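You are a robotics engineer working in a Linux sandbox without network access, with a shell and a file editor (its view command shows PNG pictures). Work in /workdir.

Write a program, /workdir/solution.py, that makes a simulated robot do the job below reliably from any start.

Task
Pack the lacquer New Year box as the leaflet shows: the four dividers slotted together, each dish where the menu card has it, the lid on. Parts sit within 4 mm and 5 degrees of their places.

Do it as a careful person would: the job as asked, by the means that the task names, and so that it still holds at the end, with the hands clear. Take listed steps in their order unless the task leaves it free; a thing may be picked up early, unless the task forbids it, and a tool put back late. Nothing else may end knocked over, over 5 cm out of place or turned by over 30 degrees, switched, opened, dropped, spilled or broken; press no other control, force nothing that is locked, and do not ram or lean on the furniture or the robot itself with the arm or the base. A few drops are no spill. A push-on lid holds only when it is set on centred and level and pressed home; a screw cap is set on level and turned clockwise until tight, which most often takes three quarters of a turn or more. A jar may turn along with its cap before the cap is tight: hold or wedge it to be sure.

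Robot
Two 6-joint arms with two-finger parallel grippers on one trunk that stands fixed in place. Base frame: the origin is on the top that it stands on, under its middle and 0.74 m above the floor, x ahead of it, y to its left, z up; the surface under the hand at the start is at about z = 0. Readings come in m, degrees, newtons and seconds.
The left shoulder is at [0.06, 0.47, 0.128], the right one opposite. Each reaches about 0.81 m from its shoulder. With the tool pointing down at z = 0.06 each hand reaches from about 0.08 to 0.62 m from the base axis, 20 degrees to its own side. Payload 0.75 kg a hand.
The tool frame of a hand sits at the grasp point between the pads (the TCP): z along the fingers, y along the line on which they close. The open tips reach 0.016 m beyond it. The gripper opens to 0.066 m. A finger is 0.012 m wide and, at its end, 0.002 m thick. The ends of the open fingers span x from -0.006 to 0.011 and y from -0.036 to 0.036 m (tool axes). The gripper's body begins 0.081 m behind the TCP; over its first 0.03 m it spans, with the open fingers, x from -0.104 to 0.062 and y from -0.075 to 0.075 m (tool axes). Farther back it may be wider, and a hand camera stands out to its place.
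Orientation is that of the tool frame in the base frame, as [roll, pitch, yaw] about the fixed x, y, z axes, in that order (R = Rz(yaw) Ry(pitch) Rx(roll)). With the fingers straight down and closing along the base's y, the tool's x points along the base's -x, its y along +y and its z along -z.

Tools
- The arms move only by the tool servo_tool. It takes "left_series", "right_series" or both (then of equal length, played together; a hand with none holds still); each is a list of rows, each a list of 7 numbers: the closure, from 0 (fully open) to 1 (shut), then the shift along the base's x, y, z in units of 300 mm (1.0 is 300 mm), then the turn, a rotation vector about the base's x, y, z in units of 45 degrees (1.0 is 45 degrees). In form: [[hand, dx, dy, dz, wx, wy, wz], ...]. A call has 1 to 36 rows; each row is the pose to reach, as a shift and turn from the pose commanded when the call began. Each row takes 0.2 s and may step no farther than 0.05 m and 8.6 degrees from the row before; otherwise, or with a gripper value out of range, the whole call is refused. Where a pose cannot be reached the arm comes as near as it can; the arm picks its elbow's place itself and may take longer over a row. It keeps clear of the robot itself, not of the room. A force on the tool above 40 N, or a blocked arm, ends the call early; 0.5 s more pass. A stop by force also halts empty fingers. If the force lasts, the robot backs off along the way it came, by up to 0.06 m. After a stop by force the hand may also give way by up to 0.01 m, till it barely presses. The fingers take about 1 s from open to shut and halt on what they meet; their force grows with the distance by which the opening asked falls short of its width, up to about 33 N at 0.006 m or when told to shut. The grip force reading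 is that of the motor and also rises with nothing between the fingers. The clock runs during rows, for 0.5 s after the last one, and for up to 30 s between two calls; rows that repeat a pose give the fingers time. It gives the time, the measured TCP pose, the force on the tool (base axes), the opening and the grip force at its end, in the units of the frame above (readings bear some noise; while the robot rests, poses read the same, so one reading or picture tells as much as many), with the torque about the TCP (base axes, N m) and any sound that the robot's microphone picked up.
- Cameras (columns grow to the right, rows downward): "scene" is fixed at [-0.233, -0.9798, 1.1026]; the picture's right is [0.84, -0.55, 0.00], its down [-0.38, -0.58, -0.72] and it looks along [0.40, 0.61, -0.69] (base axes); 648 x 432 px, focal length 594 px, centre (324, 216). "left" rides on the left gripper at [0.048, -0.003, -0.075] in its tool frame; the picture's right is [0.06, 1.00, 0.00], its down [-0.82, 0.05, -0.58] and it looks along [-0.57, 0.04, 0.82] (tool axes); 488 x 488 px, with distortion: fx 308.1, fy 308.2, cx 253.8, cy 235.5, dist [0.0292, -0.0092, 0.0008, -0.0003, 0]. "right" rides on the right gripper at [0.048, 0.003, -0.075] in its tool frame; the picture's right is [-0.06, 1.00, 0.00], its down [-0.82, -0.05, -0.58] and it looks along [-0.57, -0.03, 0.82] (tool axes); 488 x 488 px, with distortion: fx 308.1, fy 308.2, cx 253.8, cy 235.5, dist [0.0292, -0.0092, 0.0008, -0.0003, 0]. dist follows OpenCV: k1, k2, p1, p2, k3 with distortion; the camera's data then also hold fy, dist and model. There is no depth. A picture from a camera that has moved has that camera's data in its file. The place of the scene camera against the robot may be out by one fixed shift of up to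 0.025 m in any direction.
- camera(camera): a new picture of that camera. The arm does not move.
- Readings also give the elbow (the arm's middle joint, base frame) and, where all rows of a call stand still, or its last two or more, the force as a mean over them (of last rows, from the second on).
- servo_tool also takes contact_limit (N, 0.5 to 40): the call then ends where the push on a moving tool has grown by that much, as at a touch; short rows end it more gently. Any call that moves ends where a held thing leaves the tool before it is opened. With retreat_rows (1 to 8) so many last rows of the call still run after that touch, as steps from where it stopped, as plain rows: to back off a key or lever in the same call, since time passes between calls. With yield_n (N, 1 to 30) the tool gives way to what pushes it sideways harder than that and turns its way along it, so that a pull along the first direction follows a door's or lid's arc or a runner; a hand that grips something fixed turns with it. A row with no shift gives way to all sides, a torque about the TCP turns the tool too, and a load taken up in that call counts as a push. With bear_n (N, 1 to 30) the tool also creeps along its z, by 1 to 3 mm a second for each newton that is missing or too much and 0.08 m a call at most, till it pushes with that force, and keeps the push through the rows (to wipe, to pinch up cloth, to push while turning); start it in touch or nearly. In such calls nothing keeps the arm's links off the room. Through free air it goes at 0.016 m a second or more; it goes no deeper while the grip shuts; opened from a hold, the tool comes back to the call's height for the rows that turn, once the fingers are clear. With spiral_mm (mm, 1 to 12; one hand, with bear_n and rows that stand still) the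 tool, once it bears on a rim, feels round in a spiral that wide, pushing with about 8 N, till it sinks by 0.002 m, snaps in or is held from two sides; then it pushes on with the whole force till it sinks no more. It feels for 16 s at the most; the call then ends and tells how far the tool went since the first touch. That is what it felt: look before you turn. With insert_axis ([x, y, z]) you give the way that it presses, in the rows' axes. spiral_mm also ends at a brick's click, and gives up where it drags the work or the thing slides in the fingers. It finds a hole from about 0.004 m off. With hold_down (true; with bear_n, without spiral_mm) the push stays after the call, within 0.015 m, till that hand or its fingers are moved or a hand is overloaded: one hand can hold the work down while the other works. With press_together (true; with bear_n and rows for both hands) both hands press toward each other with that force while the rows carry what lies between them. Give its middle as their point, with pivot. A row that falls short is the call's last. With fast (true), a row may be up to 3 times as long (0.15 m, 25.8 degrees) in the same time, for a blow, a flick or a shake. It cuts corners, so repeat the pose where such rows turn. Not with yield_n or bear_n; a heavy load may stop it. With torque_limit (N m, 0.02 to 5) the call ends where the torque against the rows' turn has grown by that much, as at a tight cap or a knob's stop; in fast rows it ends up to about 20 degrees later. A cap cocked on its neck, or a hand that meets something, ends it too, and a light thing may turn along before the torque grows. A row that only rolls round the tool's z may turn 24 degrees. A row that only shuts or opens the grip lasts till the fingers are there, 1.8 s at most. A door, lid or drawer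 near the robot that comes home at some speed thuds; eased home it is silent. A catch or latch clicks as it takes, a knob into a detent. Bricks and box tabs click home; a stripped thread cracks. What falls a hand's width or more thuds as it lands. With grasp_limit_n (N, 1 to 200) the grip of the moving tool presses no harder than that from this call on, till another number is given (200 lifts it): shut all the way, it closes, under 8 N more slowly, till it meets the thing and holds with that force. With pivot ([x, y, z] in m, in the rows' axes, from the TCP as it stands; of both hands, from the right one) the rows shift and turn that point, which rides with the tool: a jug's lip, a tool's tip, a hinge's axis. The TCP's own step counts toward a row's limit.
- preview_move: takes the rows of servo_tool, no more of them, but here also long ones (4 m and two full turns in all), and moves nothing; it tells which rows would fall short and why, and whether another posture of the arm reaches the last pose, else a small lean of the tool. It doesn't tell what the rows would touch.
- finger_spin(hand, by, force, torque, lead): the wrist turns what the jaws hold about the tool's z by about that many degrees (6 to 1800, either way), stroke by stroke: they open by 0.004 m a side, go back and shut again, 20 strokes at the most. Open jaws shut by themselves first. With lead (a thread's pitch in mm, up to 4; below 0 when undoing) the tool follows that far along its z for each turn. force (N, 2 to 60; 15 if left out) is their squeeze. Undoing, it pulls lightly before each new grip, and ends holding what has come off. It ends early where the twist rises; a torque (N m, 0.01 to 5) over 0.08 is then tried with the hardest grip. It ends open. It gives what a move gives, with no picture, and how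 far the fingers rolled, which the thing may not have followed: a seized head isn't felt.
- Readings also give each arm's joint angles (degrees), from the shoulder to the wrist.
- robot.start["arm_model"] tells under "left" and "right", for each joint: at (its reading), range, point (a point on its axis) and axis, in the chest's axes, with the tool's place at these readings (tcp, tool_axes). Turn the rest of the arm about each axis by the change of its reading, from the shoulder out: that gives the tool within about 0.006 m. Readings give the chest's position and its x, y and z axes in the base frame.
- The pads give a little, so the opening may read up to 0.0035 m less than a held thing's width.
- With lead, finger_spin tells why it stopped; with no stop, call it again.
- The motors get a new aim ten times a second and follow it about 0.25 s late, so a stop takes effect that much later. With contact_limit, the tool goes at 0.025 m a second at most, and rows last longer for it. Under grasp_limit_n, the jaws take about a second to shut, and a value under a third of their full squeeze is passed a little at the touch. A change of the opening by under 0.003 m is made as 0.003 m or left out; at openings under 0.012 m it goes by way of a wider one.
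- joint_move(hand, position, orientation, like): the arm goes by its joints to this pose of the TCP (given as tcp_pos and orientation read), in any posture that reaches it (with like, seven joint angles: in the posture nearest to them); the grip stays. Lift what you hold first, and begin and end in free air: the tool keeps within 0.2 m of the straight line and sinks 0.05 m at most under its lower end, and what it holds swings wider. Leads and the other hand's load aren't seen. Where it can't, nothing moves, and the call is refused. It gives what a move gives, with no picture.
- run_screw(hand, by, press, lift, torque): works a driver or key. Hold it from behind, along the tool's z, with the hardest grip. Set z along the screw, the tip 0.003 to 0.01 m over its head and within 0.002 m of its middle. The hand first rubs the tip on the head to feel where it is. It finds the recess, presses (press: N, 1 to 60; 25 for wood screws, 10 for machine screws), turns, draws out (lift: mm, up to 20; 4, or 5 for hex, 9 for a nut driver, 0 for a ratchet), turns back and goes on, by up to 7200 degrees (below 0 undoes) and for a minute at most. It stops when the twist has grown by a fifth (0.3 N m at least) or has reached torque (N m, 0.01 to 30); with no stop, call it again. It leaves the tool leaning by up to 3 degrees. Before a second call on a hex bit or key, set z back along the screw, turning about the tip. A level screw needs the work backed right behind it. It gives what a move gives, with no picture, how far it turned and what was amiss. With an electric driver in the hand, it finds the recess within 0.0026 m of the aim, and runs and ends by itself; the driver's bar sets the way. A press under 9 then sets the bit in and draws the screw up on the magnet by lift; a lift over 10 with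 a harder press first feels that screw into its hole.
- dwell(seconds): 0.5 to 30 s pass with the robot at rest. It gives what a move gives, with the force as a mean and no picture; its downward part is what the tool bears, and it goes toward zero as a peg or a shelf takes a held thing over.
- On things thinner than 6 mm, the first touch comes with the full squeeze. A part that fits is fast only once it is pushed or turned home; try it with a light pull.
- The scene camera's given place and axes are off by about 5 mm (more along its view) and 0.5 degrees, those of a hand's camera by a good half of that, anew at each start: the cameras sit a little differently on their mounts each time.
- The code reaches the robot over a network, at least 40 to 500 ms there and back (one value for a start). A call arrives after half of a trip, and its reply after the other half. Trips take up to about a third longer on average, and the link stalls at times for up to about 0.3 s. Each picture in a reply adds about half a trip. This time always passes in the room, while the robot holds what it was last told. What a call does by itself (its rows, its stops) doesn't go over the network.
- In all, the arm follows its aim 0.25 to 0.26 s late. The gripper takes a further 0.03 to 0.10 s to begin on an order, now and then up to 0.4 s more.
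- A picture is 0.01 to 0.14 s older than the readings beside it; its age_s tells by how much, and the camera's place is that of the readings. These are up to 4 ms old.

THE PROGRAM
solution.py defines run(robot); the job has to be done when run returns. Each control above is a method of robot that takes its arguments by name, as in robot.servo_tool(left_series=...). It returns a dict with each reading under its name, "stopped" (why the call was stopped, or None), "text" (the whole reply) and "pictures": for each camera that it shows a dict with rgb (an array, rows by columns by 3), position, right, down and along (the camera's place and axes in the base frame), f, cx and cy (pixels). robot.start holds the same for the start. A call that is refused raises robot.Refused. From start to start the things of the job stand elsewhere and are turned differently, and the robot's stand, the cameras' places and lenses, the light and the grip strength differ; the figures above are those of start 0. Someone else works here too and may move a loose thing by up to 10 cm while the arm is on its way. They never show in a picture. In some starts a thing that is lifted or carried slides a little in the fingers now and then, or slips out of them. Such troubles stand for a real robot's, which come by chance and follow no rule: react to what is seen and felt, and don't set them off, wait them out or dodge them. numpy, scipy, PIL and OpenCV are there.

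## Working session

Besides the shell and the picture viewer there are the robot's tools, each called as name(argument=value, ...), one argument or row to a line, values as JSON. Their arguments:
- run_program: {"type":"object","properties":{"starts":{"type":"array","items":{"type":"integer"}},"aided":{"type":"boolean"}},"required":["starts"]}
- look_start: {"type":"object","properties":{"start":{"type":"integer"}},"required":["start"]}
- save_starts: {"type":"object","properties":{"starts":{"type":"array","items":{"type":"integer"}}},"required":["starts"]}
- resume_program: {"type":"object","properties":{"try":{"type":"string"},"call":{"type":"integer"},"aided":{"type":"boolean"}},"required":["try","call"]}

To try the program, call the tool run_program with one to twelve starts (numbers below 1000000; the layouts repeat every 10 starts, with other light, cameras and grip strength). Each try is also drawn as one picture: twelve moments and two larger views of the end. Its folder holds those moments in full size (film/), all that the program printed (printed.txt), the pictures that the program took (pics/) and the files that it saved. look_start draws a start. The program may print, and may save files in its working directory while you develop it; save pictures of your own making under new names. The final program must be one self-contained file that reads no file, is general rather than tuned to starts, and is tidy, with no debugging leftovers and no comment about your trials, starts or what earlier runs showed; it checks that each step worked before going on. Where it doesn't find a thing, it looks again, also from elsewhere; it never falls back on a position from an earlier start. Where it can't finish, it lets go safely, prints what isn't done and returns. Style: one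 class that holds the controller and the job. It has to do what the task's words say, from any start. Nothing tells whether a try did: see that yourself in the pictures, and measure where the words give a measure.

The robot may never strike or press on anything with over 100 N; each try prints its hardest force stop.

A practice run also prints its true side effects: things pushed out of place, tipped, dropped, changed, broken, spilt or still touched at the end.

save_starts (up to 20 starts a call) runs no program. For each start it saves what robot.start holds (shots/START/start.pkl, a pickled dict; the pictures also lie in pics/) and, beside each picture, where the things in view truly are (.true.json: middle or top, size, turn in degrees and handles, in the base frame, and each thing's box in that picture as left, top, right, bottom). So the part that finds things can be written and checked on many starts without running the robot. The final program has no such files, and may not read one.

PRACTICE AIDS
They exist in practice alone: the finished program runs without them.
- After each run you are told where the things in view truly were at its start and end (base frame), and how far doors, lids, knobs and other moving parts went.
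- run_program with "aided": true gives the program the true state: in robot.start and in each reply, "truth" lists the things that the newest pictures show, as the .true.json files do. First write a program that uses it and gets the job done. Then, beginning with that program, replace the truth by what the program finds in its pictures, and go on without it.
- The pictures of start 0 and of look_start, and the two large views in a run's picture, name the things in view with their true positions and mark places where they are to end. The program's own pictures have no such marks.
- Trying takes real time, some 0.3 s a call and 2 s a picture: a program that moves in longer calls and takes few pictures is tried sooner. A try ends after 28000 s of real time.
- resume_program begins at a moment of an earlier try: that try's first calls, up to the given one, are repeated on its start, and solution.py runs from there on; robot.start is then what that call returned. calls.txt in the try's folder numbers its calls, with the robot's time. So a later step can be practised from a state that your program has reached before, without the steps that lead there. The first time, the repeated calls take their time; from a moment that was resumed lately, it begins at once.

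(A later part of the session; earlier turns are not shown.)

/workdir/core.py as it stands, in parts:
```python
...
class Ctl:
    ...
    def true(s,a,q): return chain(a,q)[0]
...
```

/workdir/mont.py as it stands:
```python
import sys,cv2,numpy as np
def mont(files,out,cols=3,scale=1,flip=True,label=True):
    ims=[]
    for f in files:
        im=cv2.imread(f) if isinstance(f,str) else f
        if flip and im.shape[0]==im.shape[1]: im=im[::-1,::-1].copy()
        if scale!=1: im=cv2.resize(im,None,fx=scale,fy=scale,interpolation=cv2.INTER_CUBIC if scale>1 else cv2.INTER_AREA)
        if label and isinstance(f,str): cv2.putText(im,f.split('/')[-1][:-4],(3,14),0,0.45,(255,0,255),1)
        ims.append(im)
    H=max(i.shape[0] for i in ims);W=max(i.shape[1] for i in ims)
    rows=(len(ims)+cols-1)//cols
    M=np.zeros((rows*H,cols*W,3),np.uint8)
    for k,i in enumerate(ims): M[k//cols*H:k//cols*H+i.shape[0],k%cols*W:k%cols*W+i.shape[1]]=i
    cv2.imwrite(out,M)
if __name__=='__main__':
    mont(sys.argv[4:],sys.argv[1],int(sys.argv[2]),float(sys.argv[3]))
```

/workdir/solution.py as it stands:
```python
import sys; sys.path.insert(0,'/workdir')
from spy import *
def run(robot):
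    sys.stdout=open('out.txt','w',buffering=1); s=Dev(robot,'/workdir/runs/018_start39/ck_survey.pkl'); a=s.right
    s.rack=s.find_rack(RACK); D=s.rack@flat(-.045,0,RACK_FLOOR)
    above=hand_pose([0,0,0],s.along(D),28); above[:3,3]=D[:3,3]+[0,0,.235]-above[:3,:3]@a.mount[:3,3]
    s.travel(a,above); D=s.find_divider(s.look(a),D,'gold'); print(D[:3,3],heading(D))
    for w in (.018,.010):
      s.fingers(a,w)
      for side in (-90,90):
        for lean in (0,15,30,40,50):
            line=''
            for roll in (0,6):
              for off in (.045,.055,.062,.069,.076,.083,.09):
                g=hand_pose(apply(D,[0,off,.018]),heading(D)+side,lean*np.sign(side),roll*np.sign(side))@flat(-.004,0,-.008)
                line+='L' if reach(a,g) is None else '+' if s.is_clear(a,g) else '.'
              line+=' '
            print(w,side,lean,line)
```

```bash
cd /workdir; sed -n 330,600p src/c_ctl.py
```

```text
            return self.box @ seat @ flat(z=height, yaw=askew) @ inverse(held)

        outline = apply(inverse(held), [[x, 0, 0.016 - h] for h in np.arange(0, 0.09, 0.002)
                                        for x in (-0.36 * h, 0.0095 + 0.2 * h)])
        over = outline[abs(outline[:, 1]) > BOX_INNER - 0.003, 2]
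        lowest = BOX_TOP + 0.002 - BOX_FLOOR - over.min() if len(over) else -1
        self.note("lowest", lowest)
        self.travel(arm, goal(0.075, 15), 0.095)
        view = self.look(arm)
        before = self.box
        found = self.track(view, "box")
        self.note("box", found and (found.count, found.share), untwist(inverse(before) @ self.box) * 1e3)
        self.note("hover", self.settle(arm, goal(0.055, 15)) * 1e3)
        self.note("low", self.settle(arm, goal(0.03, 15), 0.0007, 0.01) * 1e3)
        self.note("square", self.move(arm, goal(0.029), 0.01, free=False) * 1e3)
        self.note("square", self.move(arm, goal(0.028), 0.01, free=False) * 1e3)
        self.look(arm)
        for height in (0.018, 0.008, -0.003, -0.008):
            self.note("down", height, self.move(arm, goal(max(height, lowest)), 0.005, free=False) * 1e3)
        self.note("seated", untwist(inverse(self.box @ seat) @ tool_pose(arm) @ held) * 1e3)
        self.look(arm)
        self.relax(arm)
        self.fingers(arm, 0.016)
        arm.held = None
        self.move(arm, flat(z=0.08) @ tool_pose(arm), 0.02)
        self.fingers(arm, OPEN)

    # ------------------------------------------------------------ the dishes

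    def survey_dishes(self):
        """Finds the dishes on the table with the left hand's camera; the first time, it calibrates that arm."""
        arm, sightings, first = self.left, [], not self.left.calibrated
        self.make_way(arm)
        for angles in ((-70, 0, 0, 0.3), (-100, 10, 10, 0.28), (-35, 0, -10, 0.28)) if first else ():
            view = self.inspect(arm, self.box[:2, 3], angles)
            found = view and self.find_square(view, "box", self.box)
            if found:
                sightings.append(("box", found))
                self.calibrate(arm, sightings)
        arm.calibrated = True
        wanted, places, looks = [name for name in DISHES if name not in self.packed], {}, {}
        for count, (target, angles) in enumerate((
                ((0.25, 0.03), (-100, 15, 0, 0.28)), ((0.25, 0.15), (-50, 20, 0, 0.3)), ((0.4, 0.15), (0, 15, 0, 0.3)),
                ((0.44, 0.05), (-45, 5, 8, 0.25)), ((0.25, 0.17), (-130, 25, 0, 0.24)), ((0.42, 0.24), (-20, 10, 0, 0.3)),
                ((0.2, -0.1), (-80, 0, 0, 0.3)), ((0.2, 0.25), (-70, 25, 0, 0.25)), ((0.5, 0.1), (-70, 0, 0, 0.3)))):
            view = self.inspect(arm, target, angles)
            for found in spot_dishes(view, flat(0.35, 0.1), 0.3, 0.5) if view else ():
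                if abs(apply(inverse(self.box), found.pose[:3, 3])[:2]).max() > BOX_HALF:
                    key = next((key for key, T in places.items() if apart(T, found.pose) < 0.025), str(len(places)))
                    places[key] = level(found.pose)
                    looks.setdefault(key, []).append(found.kinds)
                    sightings.append((key, bearing(view, found.pose)))
            if first and places:
                things, misfits = self.calibrate(arm, sightings)
                places = {key: things[key] for key in places}
                self.note("left", misfits.round(1))
            if count >= 4 * first and places:
                unlike = np.array([np.median(kinds, 0) for kinds in looks.values()])
                unlike = unlike[:, [list(DISHES).index(name) for name in wanted]]
                self.dishes = {wanted[kind]: list(places.values())[place] for place, kind
                               in zip(*linear_sum_assignment(np.minimum(unlike, 6))) if unlike[place, kind] < 4.5}
                if len(self.dishes) == len(wanted):
                    return

    def room(self, goal, width, without):
        """The least distance from the hand at goal to the box's walls, the leaflet and the other dishes."""
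        points = apply(goal, hand_outline(width))
        size = abs(apply(inverse(self.box), points)[:, :2]).max(1)
        inside = abs(apply(inverse(self.box), goal[:3, 3])[:2]).max() < BOX_HALF
        gaps = [(BOX_INNER - size if inside else size - BOX_HALF, points[:, 2] - BOX_TOP)]
        others = {**self.dishes, **{name: self.box @ cell for name, cell in self.packed.items()}}
        for T in (T for name, T in others.items() if name != without):
            gaps.append((np.linalg.norm(points[:, :2] - T[:2, 3], axis=1) - DISH_RADIUS,
                         points[:, 2] - T[2, 3] - DISH_RIM - 0.004))
        leaflet = max(0.5, goal[0, 3] + 0.05) + 0.5 * points[:, 2] - points[:, 0]
        return min(leaflet.min(), np.max(gaps, axis=1).min())

    def dish_grip(self, arm, name, place, lean, width):
        """The grip with that lean on a dish at place that has the most room, and that room; or None."""
        outward = np.degrees(np.arctan2(*(place[:2, 3] - arm.points[0, :2])[::-1]))
        grips = []
        for yaw in heading(self.box) + np.arange(0, 360, 15):
            grip = pinch(place[:3, 3] + [0, 0, DISH_RIM - 0.006], yaw, lean, 0.006)
            room = self.room(grip, width, name)
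            grips.append((min(room, 0.008) - 1e-5 * abs(wrap(yaw - outward)), room, grip))
        for _, room, grip in sorted(grips, key=lambda grip: -grip[0]):
            if room > 0 and reach(arm, flat(z=0.04) @ grip) is not None and self.is_clear(arm, grip):
                return Record(pose=grip, room=room, yaw=heading(grip), lean=lean)
        return None

    def dish_plan(self, arm, name, source, target, leans):
        """Grips with one lean, so that the dish stays level, for taking it at source and setting it at target."""
        best = None
        for lean in leans:
            take = self.dish_grip(arm, name, source, lean, 0.055 if source[2, 3] > 0.003 else 0.062)
            put = take and self.dish_grip(arm, name, target, lean, 0.052)
            if put and (best is None or min(take.room, put.room) > best.room):
                best = Record(arm=arm, take=take, put=put, room=min(take.room, put.room))
                if best.room > 0.004:
                    break
        return best

    def free_spots(self, name):
        """Places on the table that both arms reach, the best first."""
        spots = []
        for x, y, _ in (grid(0.14, 0.01) + [0.3, 0, 0]).reshape(-1, 3):
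            room = min([apart(flat(x, y), T) - 0.065 for other, T in self.dishes.items() if other != name]
                       + [abs(apply(inverse(self.box), [x, y, 0])[:2]).max() - BOX_HALF - 0.045, 0.025])
            far = max(np.linalg.norm(arm.points[0, :2] - [x, y]) for arm in self.arms.values())
            if room > 0 and far < 0.64:
                spots.append((min(room, 0.015) * 4 + room - max(far, 0.55) - 0.05 * abs(x - 0.25), x, y))
        chosen = []
        for _, x, y in sorted(spots, reverse=True):
            if all(apart(flat(x, y), T) > 0.04 for T in chosen):
                chosen.append(flat(x, y))
        return chosen[:4]

    def see_dish(self, arm, name, guess, half, heights=(0,)):
        """Looks for this dish near guess; gives its fit, or None."""
        view, kind = self.look(arm), list(DISHES).index(name)
        dishes = [(found.score - 0.1 * found.kinds[kind] - 15 * abs(z), found) for z in heights
                  for found in spot_dishes(view, guess @ flat(z=z), half, 0.3)
                  if found.kinds[kind] < found.kinds.min() + 1]
        f = max(dishes, key=lambda dish: dish[0])[1] if dishes else None
        self.note("see", name, *(f and (f.score, f.kinds[kind], f.kinds.min(), untwist(inverse(guess) @ f.pose)[:3] * 1e3) or ()))
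        return f

    def take_dish(self, name, plan):
        """Grips and lifts a dish. False if it was not where it was expected or is not in the hand."""
        arm, place = plan.arm, self.dishes[name]
        width = 0.055 if place[2, 3] > 0.003 else 0.062

        def grip():
            return pinch(self.dishes[name][:3, 3] + [0, 0, DISH_RIM - 0.006], plan.take.yaw, plan.take.lean, 0.006)

        self.fingers(arm, width)
        self.travel(arm, grip() @ flat(z=-0.055))
        found = self.see_dish(arm, name, place, 0.035)
        if found is None:
            del self.dishes[name]
            return False
        self.dishes[name] = level(found.pose, place[2, 3])
        if apart(found.pose, place) > 0.012:
            return False
        self.settle(arm, grip() @ flat(z=-0.022), 0.0015)
        self.note("at dish", self.settle(arm, grip(), 0.001, 0.015, 3) * 1e3)
        self.see_dish(arm, name, self.dishes[name], 0.012)
        self.note("width", self.hold(arm, self.dishes[name], 20))
        self.move(arm, self.above(arm, grip(), 0.08), 0.02)
        return True

    def check_dish(self, arm, name):
        """Measures how the held dish sits in the fingers; False if it is gone."""
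        self.look(arm)
        return arm.width > 0.035

    def set_dish(self, name, plan, target):
        arm = plan.arm

        def goal(height):
            T = hand_pose([0, 0, 0], plan.put.yaw, plan.put.lean)
            return flat(*target[:3, 3] + [0, 0, height] - (T @ arm.held)[:3, 3]) @ T

        self.travel(arm, goal(0.05))
        self.check_dish(arm, name)
        self.settle(arm, goal(0.028), 0.002, 0.02)
        self.note("over", self.settle(arm, goal(0.006), 0.0012, 0.012, 4) * 1e3)
        self.note("down", self.move(arm, goal(-0.002), 0.004, free=False) * 1e3)
        self.fingers(arm, 0.052)
        arm.held = None
        self.move(arm, tool_pose(arm) @ flat(z=-0.02), 0.01)
        self.move(arm, tool_pose(arm) @ flat(z=-0.035))
        found = self.see_dish(arm, name, target, 0.03)
        self.dishes[name] = level(found.pose, target[2, 3]) if found else target

    def pack_dish(self, name, cell):
        """Brings a dish to its cell, by way of a spot between the arms if the right one cannot take it there."""
        for _ in range(8):
            if name not in self.dishes:
                self.survey_dishes()
                continue
            source, target = self.dishes[name], self.box @ cell
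            if apart(source, target) < 0.0025:
                del self.dishes[name]
                self.packed[name] = cell
                return
            plan = None
            if np.linalg.norm(source[:2, 3] - self.right.points[0, :2]) < 0.63:
                self.make_way(self.right)
                plan = self.dish_plan(self.right, name, source, target, (0, -15, 15, -25))
            for arm in (self.left, self.right):
                for spot in self.free_spots(name):
                    if plan is None:
                        self.make_way(arm)
                        plan, target = self.dish_plan(arm, name, source, spot, (0, -15, -25, -35)), spot
            if plan is None:
                break
            self.note("plan", name, plan.arm.name, source[:2, 3], target[:2, 3], plan.take.lean,
                      *[(round(g.yaw), round(float(g.room) * 1e3, 1)) for g in (plan.take, plan.put)])
            if self.take_dish(name, plan) and self.check_dish(plan.arm, name):
                self.set_dish(name, plan, target)
        raise Trouble("the %s dish is not in its cell" % name)

    # ------------------------------------------------------------ the lid

    def locate(self, thing):
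        """Looks at the box or the lid from above, and searches for it if it is not where it was."""
        arm, near = self.right, getattr(self, thing)
        for yaw, pitch, distance in ((45, 5, 0.24), (0, 12, 0.3), (90, 15, 0.28)):
            view = self.inspect(arm, getattr(self, thing)[:2, 3], (heading(near) + yaw, pitch, 0, distance))
            if view and self.track(view, thing):
                self.note("locate", thing, untwist(inverse(near) @ getattr(self, thing)) * 1e3)
                return view
            found = view and self.find_square(view, thing, near)
            if found:
                self.note("MOVED", thing, untwist(inverse(near) @ found.pose) * 1e3)
                setattr(self, thing, level(found.pose))
        raise Trouble("the %s was lost from sight" % thing)

    def put_lid(self):
        arm = self.right
        self.make_way(arm)
        self.fingers(arm, OPEN)
        self.locate("box")
        self.locate("lid")
        grip = pinch(apply(self.lid, [0, 0, KNOB_TOP - 0.005]), heading(self.lid) + 45, 0, 0.01)
        self.travel(arm, flat(z=0.07) @ grip)
        before = self.lid
        self.note("lid", bool(self.track(self.look(arm), "lid")), untwist(inverse(before) @ self.lid) * 1e3)
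        grip = self.lid @ inverse(before) @ grip
        self.fingers(arm, 0.05)
        self.settle(arm, flat(z=0.02) @ grip, 0.0015)
        self.note("at lid", self.settle(arm, grip, 0.0008, 0.015, 4) * 1e3)
        self.note("width", self.hold(arm, self.lid))

        def goal(height):
            return self.box @ flat(z=BOX_TOP - 0.006 + height) @ inverse(arm.held)

        self.move(arm, flat(z=0.075) @ grip, 0.02)
        self.look(arm)
        self.move(arm, flat(min(0, self.box[0, 3] - self.lid[0, 3]), 0.02, 0.08) @ grip, 0.02)
        self.move(arm, goal(0.035), 0.025)
        self.look(arm)
        self.note("over", self.settle(arm, goal(0.012), 0.0007, 0.01) * 1e3)
        self.look(arm)
        for height in (0.002, -0.006):
            self.note("down", self.move(arm, goal(height), 0.004, free=False) * 1e3)
        self.look(arm)
        self.fingers(arm, 0.05)
        arm.held = None
        self.move(arm, flat(z=0.07) @ tool_pose(arm), 0.02)
        self.fingers(arm, OPEN)
        self.inspect(arm, self.box[:2, 3], (heading(self.box) + 45, 5, 0, 0.28))
        self.park(arm)

    def note(self, *what):
        pass
```

```bash
cd /workdir; cat spy.py; cat ev.py; cat runs/018_start30/solution.py; cat an24.py
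```

```text
import os,sys,pickle,time; sys.path.insert(0,'/workdir')
import main
from main import *
np.set_printoptions(precision=2,suppress=True,linewidth=200)
U=np.r_[[1e3]*3,[57.3]*3]
class Spy:
    def __init__(s,robot,n=0): s.r=robot; s.start=robot.start; s.n=n; s.log=[]; s.truth={t['name']:t for t in robot.start.get('truth') or []}; s.Refused=robot.Refused; s.t=0; s.seen=[]
    def __getattr__(s,k):
        def f(**kw):
            o=getattr(s.r,k)(**kw); s.n+=1; s.t=o.get('time',s.t)
            s.log.append((s.n,k,kw,{a:b for a,b in o.items() if a!='pictures'}))
            if o.get('truth'): s.seen=o['truth']
            for t in o.get('truth') or []: s.truth[t['name']]=t
            if k not in('camera','preview_move'):
                odd=[l for l in o['text'].split('\n') if l and not l.startswith(('stops so far','left_','right_','time','chest','left joints','right joints','truth'))]
                if odd or o['stopped']: print('NOTE',s.n,o['stopped'],odd)
            return o
        return f
class Dev(Packer):
    def __init__(s,robot,resume=None):
        if resume:
            n,d=pickle.load(open(resume,'rb')); s.__dict__.update(d); s.robot=Spy(robot,n)
        else:
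            s.shots=[]; super().__init__(Spy(robot)); s.shots=[]
    def look(s,arm):
        o=s.robot.camera(camera=arm.name); p=o['pictures'][arm.name]
        s.shots.append(dict(n=s.robot.n,hand=arm.name,pic={k:v for k,v in p.items() if k!='rgb'},q=arm.q.copy(),width=arm.width,errors=arm.errors.copy(),cal=arm.calibrated,base=arm.base.copy(),held=None if arm.held is None else arm.held.copy(),truth=o.get('truth')))
        f=s.shots[-1]['file']=os.path.abspath('s%03d_%s.png'%(s.robot.n,arm.name[0])); cv2.imwrite(f,np.asarray(p['rgb'])[:,:,::-1])
        if getattr(s,'tell',None): show_truth(s,*s.tell)
        return make_view(p,arm)
    def note(s,*w): print(s.robot.n,*[round(float(x),4) if isinstance(x,(float,np.floating)) else x for x in w])
    def mark(s,name):
        pickle.dump((s.robot.n,{k:v for k,v in s.__dict__.items() if k!='robot'}),open('ck_%s.pkl'%name,'wb')); print('MARK',name,s.robot.n,'t=%.0f'%s.robot.t)
    def save(s):
        pickle.dump(dict(shots=s.shots,arms=s.arms,log=s.robot.log,state={k:v for k,v in s.__dict__.items() if k not in('robot','shots')}),open('log.pkl','wb'))

def cal(a): return 'dq %s mount %s base %s'%(np.degrees(a.offsets),a.errors[6:12]*U,a.errors[12:]*U)
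def show_truth(s,*keys):
    B=s.robot.truth.get('lacquer box')
    for t in s.robot.seen if B else ():
        if any(k in t['name'] for k in keys):
            T=inverse(flat(*B['centre'][:2],0,B['yaw']+90))@flat(*t['centre'],t['yaw']+90)
            if abs(T[:2,3]).max()<.13 or t['foot_top_z'][0]>.007 or t['tilt']: print('   TRUE',t['name'],T[:3,3]*1e3,round(heading(T)),'tilt',t['tilt'],t['foot_top_z'])
from dv import *
def shot_tool(L,s):
    a=Record(**L['arms'][s['hand']].__dict__); a.offsets,a.mount,a.base=arm_errors(a,s['errors']); a.base=s['base']; return tool_pose(a,s['q'])
def events(D,thr=1.5,verbose=True):
    L=loadrun(D); T=alltruth(L); P=Record(); st=L['state']
    # gauge from the survey checkpoint
    try: ck=pickle.load(open(D+'/ck_survey.pkl','rb'))[1]; G=gauge(Record(box=ck['box'],lid=ck['lid']),T)
    except Exception as e: print('no gauge',e); return
    last={}; ref=None; out=[]; handled=set()
    for s in L['shots']:
        tr=s['truth'] or []; heldt=None
        if s.get('held') is not None:
            tool=shot_tool(L,s); H=tool@s['held']
            c=[(np.linalg.norm(apply(G,t['centre'])-apply(H,[0,0,.016])),i) for i,t in enumerate(tr) if 'rack' not in t['name'] and 'box' not in t['name']]
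            if c and min(c)[0]<.04:
                heldt=tr[min(c)[1]]; d=apply(inverse(H),apply(G,heldt['centre'])); d=s['held'][:3,:3]@d; handled.add(heldt['name'])
                key=(s['hand'],heldt['name'],round(s['held'][0,3],5))
                if ref is None or ref[0]!=key: ref=(key,d,heldt['tilt'])
                dd=(d-ref[1])*1e3
                if (np.linalg.norm(dd)>thr+1.5 or heldt['tilt']>3) and verbose: out.append('%d SLIDE %s %s %s tilt %s w %.1f'%(s['n'],s['hand'][0],heldt['name'],dd,heldt['tilt'],s['width']*1e3))
            else: out.append('%d LOST %s w %.1f'%(s['n'],s['hand'],s['width']*1e3))
        else: ref=None
        for t in tr:
            if t is heldt or 'divider' in t['name'] and 'rack' not in t['name'] or t['name']=='leaflet': 
                if t is heldt: last.pop(t['name'],None)
                continue
            p=np.array(t['centre'])
            if t['name'] in last and np.linalg.norm(p-last[t['name']][0])>.006: out.append('%d MOVED %s since %d: %s -> %s tilt %s yaw %s->%s'%(s['n'],t['name'],last[t['name']][1],last[t['name']][0]*1e3,p*1e3,t['tilt'],last[t['name']][2],t['yaw']))
            last[t['name']]=(p,s['n'],t['yaw'])
    return out
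if __name__=='__main__':
    for D in sys.argv[1:]:
        print('==',D); o=events(D) or []
        for l in o[:14]: print('  ',l)
import sys; sys.path.insert(0,'/workdir')
from spy import *
import traceback
def step(s,name,f):
    try: f()
    except Trouble as e:
        print('TROUBLE',name,e)
        for a in s.arms.values(): a.held=None; s.fingers(a,OPEN)
    s.mark(name)
def job(s):
    s.park(s.left); print(s.survey_right(),cal(s.right)); s.survey_menu(); print(s.menu); s.mark('survey')
    slots=dict(RACK)
    for k,seat in enumerate(SEATS):
        def f():
            s.take_divider(slots); s.look(s.right); s.set_divider(flat(*seat)); s.locate('box'); show_truth(s,'divider')
        step(s,'div%d'%k,f); slots.pop(next(iter(slots)))
    s.survey_dishes(); print(cal(s.left)); s.mark('dishes')
    for k in (2,1,0,5,4,3,8,7,6):
        def f():
            s.pack_dish(s.menu[k],flat(*CELLS[k])); show_truth(s,s.menu[k]); s.locate('box')
        step(s,'dish%d'%k,f)
    step(s,'lid',s.put_lid); show_truth(s,'lid')
def run(robot):
    sys.stdout=open('out.txt','w',buffering=1); s=Dev(robot); t=time.time()
    try: job(s)
    except Exception: traceback.print_exc(file=sys.stdout)
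    finally: s.save(); print('WALL',time.time()-t)
from dv import *
L=loadrun(sys.argv[1]); a,b=int(sys.argv[2]),int(sys.argv[3]); h=sys.argv[4] if len(sys.argv)>4 else 'right'
for n,k,kw,o in L['log']:
    if a<=n<=b:
        if k=='servo_tool': print(n,len(kw.get(h+'_series',[])),np.array(kw.get(h+'_series',[[0]*7])[-1][1:4])*300,np.array(o[h+'_tcp_pos'])*1e3,o[h+'_orientation'],o[h+'_width'],o[h+'_gripper_force'],o[h+'_force'],o['time'])
        elif k=='camera': print(n,'cam',[(t['name'][:5],t['centre'],t['tilt']) for t in o.get('truth') or [] if len(sys.argv)>5 and sys.argv[5] in t['name']])
```

View /workdir/start0/pics/000_scene.png

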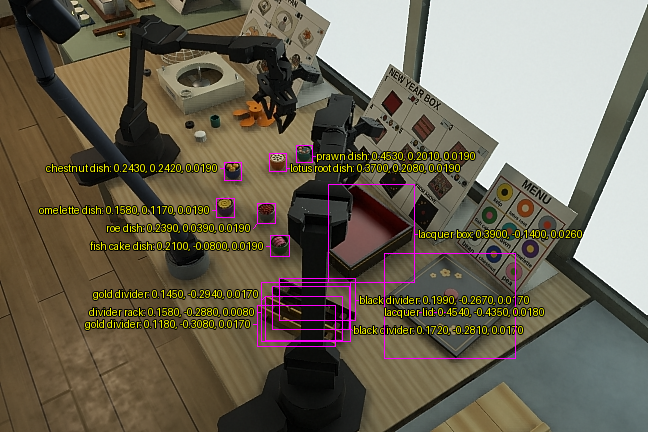

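```bash
cd /workdir; cat dv.py; ls runs; ls runs/018_start30 | head -30; cat runs/018_start30/out.txt | head -120 | cut -c1-180; nproc; free -g
```

```text
import pickle,sys,time,glob,json
from main import *
from mont import mont
np.set_printoptions(precision=2,suppress=True,linewidth=220)
def load006():
    L=pickle.load(open('runs/006_start2/log.pkl','rb'))
    class R: start=L[0][1]
    P=Packer(R); V={}; TH={}
    for h in ('right','left'):
        a=P.arms[h]; S=[]; near={}; E=[e for e in L if e[0]=='pic' and e[1]==h]
        for i,e in enumerate(E[:22]):
            P.read(e[3]); v=make_view(e[2]['pictures'][h],a); k='box' if i<12 else 'lid'
            f=P.find_square(v,k,near.get(k))
            if f is None: continue
            S.append((k,f)); near,m=P.calibrate(a,S); a.calibrated=len(S)>=4
        V[h]=[]; TH[h]=near
        for e in E:
            P.read(e[3]); V[h].append(make_view(e[2]['pictures'][h],a))
    return P,V,TH,L[0][1]['truth']
def top(v,T,half,cell):
    im,ok=lookup(v,v.rgb,apply(T,grid(half,cell)))
    im=np.clip(im*(0.5+0.5*ok[...,None]),0,255).astype(np.uint8)[::-1,::-1,::-1]
    return np.ascontiguousarray(im)
def show(v,pts=(),col=(0,255,0),s=1,im=None,world=True):
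    if im is None: im=cv2.resize(np.clip(v.rgb[:,:,::-1],0,255).astype(np.uint8),None,fx=s,fy=s,interpolation=cv2.INTER_CUBIC)
    if len(pts):
        px=project(v,apply(inverse(v.T),pts)) if world else pts
        for p in px:
            if abs(p).max()<2000: cv2.circle(im,(int((p[0]+.5)*s*16-8),int((p[1]+.5)*s*16-8)),14,col,-1,cv2.LINE_AA,4)
    return im
def loadrun(D):
    L=pickle.load(open(D+'/log.pkl','rb')); L['dir']=D; return L
def view_of(L,k,final=True):
    s=L['shots'][k]; a=L['arms'][s['hand']]
    pic=dict(s['pic'],rgb=cv2.imread(shotfile(L,k))[:,:,::-1])
    b=Record(**a.__dict__); b.q=s['q']; b.width=s['width']
    if not final: b.offsets,b.mount,b.base=arm_errors(b,s['errors']); b.calibrated=s['cal']
    v=make_view(pic,b); v.shot=s; v.arm=b; return v

U=np.r_[[1e3]*3,[57.3]*3]
def recal(L):
    P=Packer.__new__(Packer); P.arms=L['arms']; P.left,P.right=P.arms['left'],P.arms['right']
    for a in P.arms.values(): a.errors=np.zeros(18); a.offsets,a.mount,a.base=arm_errors(a,a.errors)
    th,m=P.calibrate(P.right,L['state']['S']); P.box,P.lid=th['box'],th['lid']
    t2,m2=P.calibrate(P.left,L['state']['SL']); return P,m,m2

def shotfile(L,k):
    s=L['shots'][k]
    if 'file' in s: return s['file']
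    return sorted(f for f in glob.glob(L['dir']+'/pics/*.png') if '/000_' not in f)[k]

def alltruth(L):
    T={}
    for e in L['log']:
        for t in e[3].get('truth') or []: T.setdefault(t['name'],t)
    return T
def gauge(P,T):
    A=np.array([T[k]['centre'][:2] for k in ('lacquer box','lacquer lid')]); B=np.array([P.box[:2,3],P.lid[:2,3]])
    ang=lambda d:np.degrees(np.arctan2(d[1],d[0])); G=flat(yaw=ang(B[1]-B[0])-ang(A[1]-A[0]))
    G[:2,3]=B.mean(0)-G[:2,:2]@A.mean(0); return G
002_start1
003_start1
004_start1
004_start2
004_start8
005_start2
006_start2
007_start2
008_start20
008_start23
008_start28
009_start20
009_start21
009_start23
009_start24
009_start26
009_start28
010_start22
011_start22
012_start22
013_start22
014_start22
015_start22
016_start22
017_start22
018_start30
018_start31
018_start33
018_start34
018_start35
018_start37
018_start38
018_start39
019_start39
calls.txt
ck_dish0.pkl
ck_dish1.pkl
ck_dish2.pkl
ck_dish3.pkl
ck_dish4.pkl
ck_dish5.pkl
ck_dish6.pkl
ck_dish7.pkl
ck_dish8.pkl
ck_dishes.pkl
ck_div0.pkl
ck_div1.pkl
ck_div2.pkl
ck_div3.pkl
ck_lid.pkl
ck_survey.pkl
film
film.png
log.pkl
out.txt
pics
printed.txt
s003_r.png
s005_r.png
s007_r.png
s009_r.png
s011_r.png
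s013_r.png
s015_r.png
[0.96 1.31 2.53 2.17 2.45 1.39 1.01 1.21 2.45 1.22 1.29] dq [ 0.    0.35 -0.28  3.34  1.39 -2.86] mount [-4.31  2.5   0.76 -0.01 -0.07 -0.01] base [-0.   -0.    0.21  0.4  -0.18  0
['kelp', 'lotus root', 'roe', 'fish cake', 'prawn', 'omelette', 'bean', 'chestnut', 'pea']
MARK survey 25 t=48
27 rack 0.5332 [ 0.15 -0.28] 27.0
29 divider 70 0.875 -0.0007 1.7284 [ 1.45 -0.75  0.01  0.    0.01 17.56]
31 try 0 0 118.006 True
36 divider 39 0.6964 -0.001 1.2635 [-0.22 -1.    0.03  0.03 -0.02 -4.11]
40 grip [-0.38 -0.47 -0.5  -1.55  2.67  5.65]
42 width 0.0031
45 lowest -1
47 box False [0. 0. 0. 0. 0. 0.]
49 hover [ 0.32 -0.7   0.57 -0.84  1.    1.03]
52 low [ 0.24 -0.23  0.25  1.41  0.69 -2.55]
53 square [-0.41 -0.36 -0.57  1.23 -1.54 -3.97]
54 square [-0.91 -0.45 -1.37 -0.74 -0.21 -0.85]
56 down 0.018 [-1.71 -0.03 -1.26 -5.62  5.32  3.38]
57 down 0.008 [-1.93  0.17 -3.64 -4.72  5.24  2.21]
58 down -0.003 [ -1.98   0.18 -14.49 -11.74  14.69   2.83]
59 down -0.008 [ -2.06   0.19 -19.47 -12.66  16.64   3.51]
59 seated [  2.4   -0.27  11.43  10.06 -18.33  -3.51]
66 locate box [-0.14  0.22  0.    0.    0.    0.69]
   TRUE gold divider [36.34  0.58 30.  ] 0 tilt 7 [0.006, 0.054]
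MARK div0 66 t=104
68 divider 71 0.8875 0.0003 1.7948 [ 0.05  0.25  0.01 -0.    0.   -3.97]
70 try 0 0 117.7783 True
74 divider 28 0.5 -0.0007 1.3251 [ 0.25 -0.75  0.03  0.02 -0.01 -0.52]
78 grip [-0.34 -0.01  0.3  -1.69  0.04  1.02]
80 width 0.0031
83 lowest -1
85 box False [0. 0. 0. 0. 0. 0.]
87 hover [-0.33  0.2   0.06 -0.12 -1.15 -1.34]
91 low [-0.02 -0.47  0.45 -1.89  1.8   5.5 ]
92 square [ 0.16  0.11  0.23  0.79 -2.82  0.12]
93 square [-0.4   0.37  1.36 -1.61  1.55 -0.63]
95 down 0.018 [ 0.18  0.63 -0.31 -0.63  0.84  0.49]
96 down 0.008 [ 0.52  0.86 -0.34  0.02  0.04  0.27]
97 down -0.003 [ 0.12  0.8  -2.34 -1.92  3.65 -3.86]
98 down -0.008 [ 0.07  0.75 -7.21 -4.32  6.05 -3.03]
98 seated [-0.02 -0.66 -0.81  3.37 -6.63  3.03]
106 locate box [ 0.31 -0.2   0.    0.    0.    0.33]
   TRUE gold divider [36.34  0.58 30.  ] 0 tilt 7 [0.006, 0.054]
   TRUE gold divider [-33.24   0.05  18.  ] 0 tilt 0 [0.006, 0.03]
MARK div1 106 t=152
108 divider 56 0.7 -0.0002 1.6304 [ 0.14 -0.25 -0.    0.    0.    0.93]
110 try 0 0 117.8314 True
116 divider 53 0.9138 0.0008 0.8139 [-0.06  0.75 -0.03 -0.03  0.01 -1.7 ]
120 grip [ 0.2   0.09 -0.3  -1.55  1.83  6.76]
122 width 0.0031
125 lowest -1
127 box False [0. 0. 0. 0. 0. 0.]
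128 hover [-0.15  0.4   0.01  0.87 -4.55  4.8 ]
134 low [-0.29 -0.2  -1.81 -3.86  0.79 -0.  ]
135 square [ -1.64   0.59   0.4    1.18   2.41 -10.22]
136 square [ -1.45   0.43  -0.56   0.93   2.79 -10.51]
138 down 0.018 [-1.07 -0.81 -1.4  -4.57  2.26  2.66]
139 down 0.008 [ -0.97  -0.81 -11.09 -10.52   7.21   2.8 ]
140 down -0.003 [ -1.72  -1.13 -19.18 -18.67  16.25   2.06]
141 down -0.008 [ -2.21  -1.43 -22.19 -22.    21.02   0.98]
141 seated [-1.51  2.93 14.11 24.06 18.62 -0.98]
148 locate box [ 0.18  0.91  0.    0.    0.   -0.29]
   TRUE gold divider [36.22 -0.42 30.  ] -1 tilt 7 [0.006, 0.054]
   TRUE black divider [ 1.04 33.12 37.  ] -91 tilt 11 [0.007, 0.067]
   TRUE gold divider [-33.24   0.05  18.  ] 0 tilt 0 [0.006, 0.03]
MARK div2 148 t=207
150 divider 63 0.7875 -0.0002 1.701 [-0.24 -0.25 -0.    0.01 -0.   -0.98]
152 try 0 0 117.7752 True
155 divider 51 0.8793 0.001 0.7868 [ 0.09  1.   -0.03 -0.01  0.02 -0.5 ]
161 grip [-0.86 -0.44 -0.78 -1.11  4.93  2.99]
163 width 0.0031
166 lowest -1
168 box False [0. 0. 0. 0. 0. 0.]
174 hover [ 0.85 -0.21  0.03 -0.62 -1.83  0.49]
179 low [-0.27 -0.46 -0.28 -1.07 -0.38  0.82]
180 square [-1.01  2.81  4.86 12.4  -1.81 -8.47]
181 square [-0.73  1.2   3.47  8.18 -2.72  1.21]
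183 down 0.018 [-0.59  1.39  3.4  10.24 -2.02  0.08]
184 down 0.008 [-0.34  1.2   2.63  9.33 -0.16 -0.87]
185 down -0.003 [-0.05  1.19 -2.98  5.3  -1.54 -1.63]
186 down -0.008 [-0.14  1.13 -7.89  0.97  2.78 -2.26]
186 seated [ 1.18  0.03 -0.12  2.61 -1.37  2.26]
194 locate box [ 0.32 -0.27  0.    0.    0.   -0.36]
   TRUE gold divider [33.24 -0.05 18.  ] 0 tilt 0 [0.006, 0.03]
   TRUE black divider [-0.82 34.36 18.  ] -90 tilt 1 [0.006, 0.03]
   TRUE gold divider [-34.36  -0.82  18.  ] 0 tilt 0 [0.006, 0.03]
   TRUE black divider [ -0.17 -34.23  18.  ] -90 tilt 0 [0.006, 0.03]
MARK div3 194 t=264
203 left [0.6 0.8 0.6 0.  0.  0.  0.  0. ]
205 left [0.7 1.  0.7 0.1 0.  0.2 0.4 0.1 0.1 0.2 0.  0.4 0.1]
207 left [0.8 0.9 0.7 0.1 0.  0.2 0.4 0.1 0.1 0.2 0.  0.5 0.1 0.2 0.  0.  0. ]
209 left [0.9 1.  0.6 0.  0.  0.1 0.4 0.2 0.  0.1 0.  0.5 0.1 0.3 0.  0.  0.4 0.1 0.2 0.4]
211 left [1.3 1.3 0.7 0.2 0.7 0.3 0.7 0.3 0.1 0.3 0.2 0.4 0.2 0.2 0.2 0.  0.3 0.4 0.2 0.3 0.3 0.9 0.7 0.2 0.2]
dq [-0.    0.32 -0.54 -0.09  2.04 -4.33] mount [-0.05 -0.25 -2.26  0.17  0.03  0.02] base [-0.04  0.03  2.5  -0.02  0.04  0.  ]
MARK dishes 211 t=298
223 plan roe right [0.23 0.04] [ 0.46 -0.19] -25 (69, 23.4) (-36, 3.8)
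227 see roe 0.8204 0.9601 0.9601 [ 0.05 -1.14  0.  ]
230 at dish [-0.21  0.07 -0.76 -1.99  1.06  2.15]
231 see roe 0.7911 1.3068 1.3068 [-0.17  0.16  0.  ]
233 width 0.0449
241 over [-0.35  0.34  0.11 -2.81 -0.2  -6.46]
242 down [-0.76 -0.37 -3.07 -1.95  4.01 -0.39]
246 see roe 0.9151 1.3745 1.3745 [0.61 0.92 0.  ]
   TRUE roe dish [ 68.37 -66.83  25.  ] 177 tilt 0 [0.006, 0.043]
249 locate box [-0.01  0.1   0.    0.    0.    0.72]
MARK dish2 249 t=340
252 plan lotus root left [0.35 0.22] [0.24 0.04] 0 (-36, 28.8) (-66, 26.0)
256 see lotus root 0.8575 1.9609 1.9609 [-0.24 -0.01  0.  ]
259 at dish [ 0.19 -0.07  0.68 -3.11  1.45 -0.43]
260 see lotus root 0.8204 3.1139 3.1139 [ 0.27 -0.15  0.  ]
262 width 0.045
270 over [ 0.56  0.14  0.41 -3.97  0.64 -6.02]
271 down [ 0.36  0.71 -1.64 -1.98  1.53 -5.93]
275 see lotus root 0.8493 2.6376 2.6376 [-0.41 -1.    0.  ]
280 plan lotus root right [0.24 0.04] [ 0.45 -0.12] 0 (69, 23.0) (174, 6.1)
284 see lotus root 0.8431 2.3987 2.3987 [-0.11  0.08  0.  ]
286 at dish [-0.59 -0.12  0.18  4.42 -2.1   1.47]
287 see lotus root 0.8125 3.472 3.472 [-0.01  0.02  0.  ]
289 width 0.0449
297 over [-0.36 -0.08 -0.29  0.05  1.14  1.95]
298 down [-0.21 -0.25 -1.99 -0.07  0.21 -1.1 ]
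302 see lotus root 0.926 3.2874 3.2874 [-0.2   0.17  0.  ]
2
               total        used        free      shared  buff/cache   available
Mem:               3           0           3           0           0           3
Swap:              0           0           0
```

```bash
cd /workdir; python3 mont.py v/a.png 3 1 runs/018_start30/s0{36,47,55,60,66}_r.png runs/018_start30/s106_r.png; ls runs/018_start30/s0[0-9][0-9]_r.png | tr '\n' ' '
```

```text
runs/018_start30/s003_r.png runs/018_start30/s005_r.png runs/018_start30/s007_r.png runs/018_start30/s009_r.png runs/018_start30/s011_r.png runs/018_start30/s013_r.png runs/018_start30/s015_r.png runs/018_start30/s017_r.png runs/018_start30/s019_r.png runs/018_start30/s021_r.png runs/018_start30/s023_r.png runs/018_start30/s025_r.png runs/018_start30/s027_r.png runs/018_start30/s029_r.png runs/018_start30/s036_r.png runs/018_start30/s042_r.png runs/018_start30/s045_r.png runs/018_start30/s047_r.png runs/018_start30/s055_r.png runs/018_start30/s060_r.png runs/018_start30/s066_r.png runs/018_start30/s068_r.png runs/018_start30/s074_r.png runs/018_start30/s080_r.png runs/018_start30/s083_r.png runs/018_start30/s085_r.png runs/018_start30/s094_r.png runs/018_start30/s099_r.png 
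```

View /workdir/v/a.png

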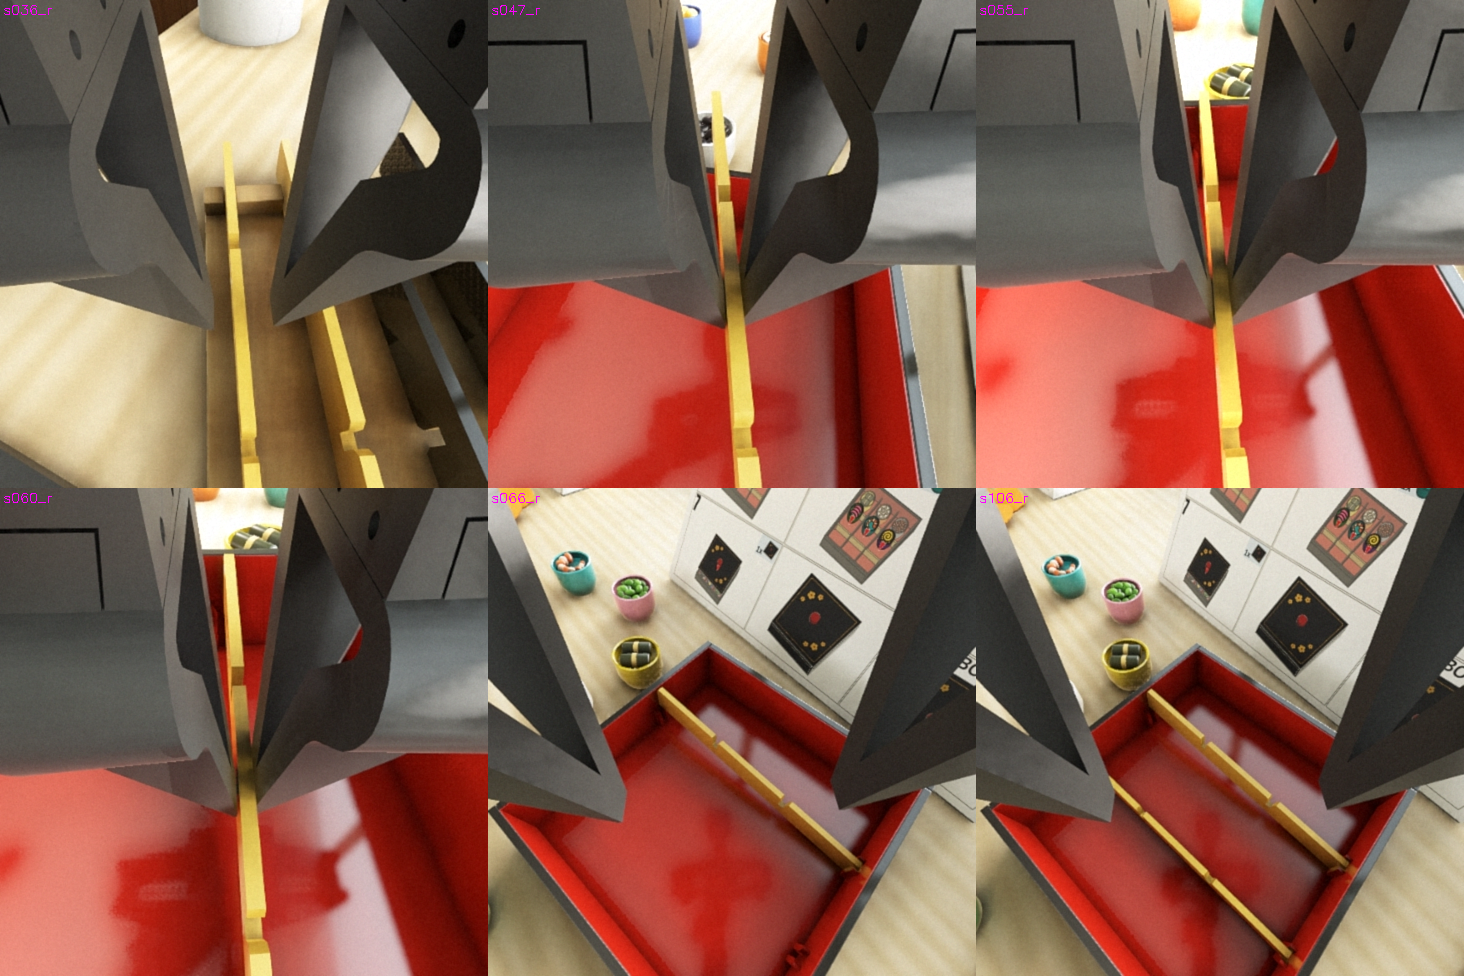

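```bash
cd /workdir; for d in runs/018_start3*; do echo == $d; grep -E "try .* True|lowest|seated|TROUBLE" $d/out.txt | awk '{$1="";printf "%s |",$0} /seated|TROUBLE/{print ""}' | cut -c1-170; done; python3 - <<'E'
import json,glob
for s in range(10):
    T={}
    for f in glob.glob(f'shots/{s}/pics/*.true.json'):
        d=json.load(open(f))
        d=d if isinstance(d,list) else d.get('things',d)
        for t in d:
            if isinstance(t,dict) and ('divider' in t['name'] or 'lacquer' in t['name']): T[(t['name'],tuple(t['centre']))]=t
    print(s,[(k[0][:5]+k[0][-3:],k[1][:2],t['yaw']) for k,t in sorted(T.items())])
E
```

```text
== runs/018_start30
 try 0 0 118.006 True | lowest -1 | seated [ 2.4 -0.27 11.43 10.06 -18.33 -3.51] |
 try 0 0 117.7783 True | lowest -1 | seated [-0.02 -0.66 -0.81 3.37 -6.63 3.03] |
 try 0 0 117.8314 True | lowest -1 | seated [-1.51 2.93 14.11 24.06 18.62 -0.98] |
 try 0 0 117.7752 True | lowest -1 | seated [ 1.18 0.03 -0.12 2.61 -1.37 2.26] |
== runs/018_start31
 try 0.015 15 -101.3748 True | lowest -1 | seated [-0.73 -0.6 -1.09 -9.4 8.62 1.62] |
 try 0 0 78.8545 True | lowest -1 | seated [-0.12 0.84 -0.55 6.3 -4.24 -1.37] |
 try 0 0 78.8516 True | lowest -1 | seated [-0.61 -0.01 2.36 7.48 17.1 -2.08] |
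 try 0 0 79.0301 True | lowest -1 | seated [0.81 0.2 0.85 3.28 9.4 2.21] |
== runs/018_start33
 try 0.055 30 -81.37 True | lowest -0.0083 | seated [-1.91 0.59 2.28 -7.11 16.38 -0.24] |
 try 0 0 98.6429 True | lowest -1 | seated [-0.05 0.01 -0.03 2.08 -0.46 1.37] |
 try 0 0 98.5216 True | lowest -1 | seated [-0.17 0.72 -0.96 7.15 6.86 2.22] |
 try 0 0 98.6178 True | lowest -1 | seated [-0.31 0.89 -1.15 6.87 3.22 2.24] |
== runs/018_start34
 try 0.045 30 -80.2385 True | lowest -0.0161 | seated [ -1.32 -0.94 0.29 -12.43 3.98 -4.58] |
 try 0 0 99.8063 True | lowest -1 | seated [-0.3 0.7 -0.73 6.63 -6.76 -2.55] |
 try 0 0 99.83 True | lowest -1 | seated [-0.33 0.2 0.04 4.62 3.86 0.7 ] |
 try 0 0 99.7566 True | lowest -1 | seated [ 0.23 0.16 -0.11 1.79 0.81 -2.89] |
 dish1 the lotus root dish is not in its cell | dish0 a pose is out of the right arm's reach | dish7 the chestnut dish is not in its cell |
== runs/018_start35
 try 0.015 15 -85.578 True | lowest -1 | seated [ 0.25 0.6 -0.01 -1.03 1.72 -3.45] |
 try 0 0 94.5702 True | lowest -1 | seated [-0.23 -0.01 -0.43 4.11 -7.73 -2.79] |
 try 0 0 94.5836 True | lowest -1 | seated [-0.87 -0.13 -0.24 7.54 11.04 -0.69] |
 try 0 0 94.7162 True | lowest -1 | seated [-0.22 -0.21 -0.07 4.55 5.12 -4.82] |
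== runs/018_start37
 try 0 0 70.9327 True | lowest -1 | seated [ 0.46 0.1 -0.69 1.61 -6.27 2.33] |
 try 0 0 70.9317 True | lowest -1 | seated [ 0.05 0.35 -1.59 -1.37 -3.73 -3.49] |
 try 0 0 70.881 True | lowest -1 | seated [-0.12 0.49 -0.87 3.07 5.37 2.28] |
 try 0 0 70.7861 True | lowest -1 | seated [-0.01 0.68 0.12 7.9 1.46 -3.66] |
== runs/018_start38
 try 0.03 20 -108.3528 True | lowest -1 | seated [ -1.53 -1.28 3.26 -17.06 11.92 -5.09] |
 try 0 0 72.1771 True | lowest -1 | seated [ 0.26 0.48 -1.25 2.87 -4.58 -4.71] |
 try 0 0 72.2934 True | lowest -1 | seated [-0.79 0.08 -1.64 3.38 5.4 0.56] |
 try 0 0 72.323 True | lowest -1 | seated [ 0.56 0.33 -1.28 9.64 2.44 -1.38] |
== runs/018_start39
 div0 a divider stands too near the arm's foot | try 0 0 87.784 True | lowest -1 | seated [ 0.17 0.6 -0.65 4.68 -1.83 1.63] |
 try 0 0 87.406 True | lowest -1 | seated [-0.33 0.36 0.93 2.04 4.34 -0.51] |
 try 0 0 87.1451 True | lowest -1 | seated [ 0.08 0.45 -0.79 7.65 8.24 -0.31] |
0 [('blackder', (0.172, -0.281), -63.0), ('blackder', (0.199, -0.267), -63.0), ('dividack', (0.158, -0.288), -63.0), ('gold der', (0.118, -0.308), -63.0), ('gold der', (0.145, -0.294), -63.0), ('lacqubox', (0.39, -0.14), -83.0), ('lacqulid', (0.454, -0.435), -81.0)]
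1 [('blackder', (0.262, -0.437), -102.0), ('blackder', (0.291, -0.443), -102.0), ('gold der', (0.203, -0.424), -102.0), ('gold der', (0.233, -0.43), -102.0), ('lacqubox', (0.357, -0.151), -108.0), ('lacqulid', (0.457, -0.421), -93.0)]
2 [('blackder', (0.248, -0.431), -95.0), ('blackder', (0.278, -0.434), -95.0), ('gold der', (0.188, -0.426), -95.0), ('gold der', (0.218, -0.429), -95.0), ('lacqubox', (0.387, -0.134), -78.0), ('lacqulid', (0.445, -0.441), -89.0)]
3 [('blackder', (0.254, -0.434), -81.0), ('blackder', (0.283, -0.429), -81.0), ('dividack', (0.239, -0.436), -81.0), ('gold der', (0.194, -0.443), -81.0), ('lacqubox', (0.329, -0.163), -80.0), ('lacqulid', (0.45, -0.441), -98.0)]
4 [('blackder', (0.253, -0.437), -81.0), ('blackder', (0.283, -0.433), -81.0), ('gold der', (0.194, -0.446), -81.0), ('gold der', (0.224, -0.442), -81.0), ('lacqubox', (0.32, -0.134), -93.0), ('lacqulid', (0.46, -0.458), -88.0)]
5 [('blackder', (0.236, -0.371), -87.0), ('blackder', (0.266, -0.369), -87.0), ('gold der', (0.177, -0.374), -87.0), ('gold der', (0.206, -0.372), -87.0), ('lacqubox', (0.343, -0.124), -84.0), ('lacqulid', (0.451, -0.441), -80.0)]
6 [('blackder', (0.269, -0.42), -88.0), ('blackder', (0.299, -0.419), -88.0), ('gold der', (0.209, -0.421), -88.0), ('gold der', (0.239, -0.421), -88.0), ('lacqubox', (0.324, -0.166), -81.0), ('lacqulid', (0.46, -0.452), -93.0)]
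7 [('blackder', (0.266, -0.43), -109.0), ('blackder', (0.294, -0.44), -109.0), ('dividack', (0.252, -0.425), -109.0), ('gold der', (0.209, -0.41), -109.0), ('gold der', (0.238, -0.42), -109.0), ('lacqubox', (0.31, -0.148), -76.0), ('lacqulid', (0.46, -0.415), -91.0)]
8 [('blackder', (0.251, -0.526), -110.0), ('blackder', (0.279, -0.536), -110.0), ('gold der', (0.194, -0.506), -110.0), ('gold der', (0.223, -0.516), -110.0), ('lacqubox', (0.38, -0.263), -102.0), ('lacqulid', (0.452, -0.51), -90.0)]
9 [('blackder', (0.242, -0.448), -91.0), ('blackder', (0.272, -0.448), -91.0), ('gold der', (0.182, -0.447), -91.0), ('gold der', (0.212, -0.447), -91.0), ('lacqubox', (0.392, -0.146), -103.0), ('lacqulid', (0.442, -0.446), -87.0)]
```

```bash
cd /workdir; python3 ev.py runs/018_start3* 2>&1 | cut -c1-150 | head -70
```

```text
== runs/018_start30
   60 SLIDE r gold divider [ 0.18 -0.85 -0.32] tilt 7 w 3.2
   137 SLIDE r black divider [ 0.95 -0.25 -1.04] tilt 9 w 3.2
   142 SLIDE r black divider [ 1.91 -1.15 -5.52] tilt 12 w 2.9
   182 SLIDE r black divider [-0.27  0.46 -0.55] tilt 4 w 3.1
== runs/018_start31
   352 SLIDE r lotus root dish [-0.01  2.    2.33] tilt 0 w 44.8
   369 MOVED kelp dish since 362: [435.  50.  19.] -> [485.  39.  19.] tilt 0 yaw 158.0->160.0
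   446 SLIDE r kelp dish [ 2.87 -0.51  6.44] tilt 1 w 44.3
   806 SLIDE r lacquer lid [-0.16 -0.09 10.51] tilt 0 w 30.2
   813 SLIDE r lacquer lid [ 0.36 -0.45 10.62] tilt 0 w 30.2
   816 SLIDE r lacquer lid [ 1.2  -0.08  8.53] tilt 0 w 30.5
== runs/018_start33
   78 SLIDE r gold divider [-1.28  0.77 -3.04] tilt 3 w 3.0
   303 MOVED lotus root dish since 296: [256. 156.  19.] -> [311. 129.  19.] tilt 0 yaw -158.0->-158.0
   306 MOVED lotus root dish since 303: [311. 129.  19.] -> [329. 120.  19.] tilt 0 yaw -158.0->-154.0
== runs/018_start34
   277 LOST right w 0.0
   452 SLIDE l kelp dish [ 1.37 -0.73 -4.32] tilt 1 w 44.5
   508 MOVED kelp dish since 497: [252.  39.  93.] -> [258.  47.  93.] tilt 1 yaw 45.0->44.0
   540 MOVED kelp dish since 508: [258.  47.  93.] -> [222.  85.  23.] tilt 90 yaw 44.0->25.0
   575 MOVED prawn dish since 568: [527. 218.  19.] -> [582. 234.  19.] tilt 0 yaw 99.0->98.0
   578 MOVED prawn dish since 575: [582. 234.  19.] -> [615. 243.  19.] tilt 0 yaw 98.0->95.0
   745 SLIDE r pea dish [-1.38 -0.09  7.27] tilt 0 w 44.3
== runs/018_start35
== runs/018_start37
   573 SLIDE r pea dish [ 1.18 -0.02  3.33] tilt 1 w 44.5
== runs/018_start38
   70 SLIDE r gold divider [-0.99  1.93 -3.88] tilt 5 w 3.0
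   448 SLIDE l prawn dish [1.52 0.92 5.9 ] tilt 0 w 44.4
   469 MOVED prawn dish since 465: [263.  31.  19.] -> [181.  13.  19.] tilt 0 yaw 52.0->52.0
   471 LOST right w 0.0
   473 LOST right w 0.0
   480 LOST right w 62.1
   499 LOST right w 62.1
== runs/018_start39
   374 MOVED kelp dish since 358: [241.  37.  19.] -> [282. 104.  19.] tilt 0 yaw 151.0->138.0
   378 MOVED kelp dish since 374: [282. 104.  19.] -> [289. 115.  19.] tilt 0 yaw 138.0->137.0
```

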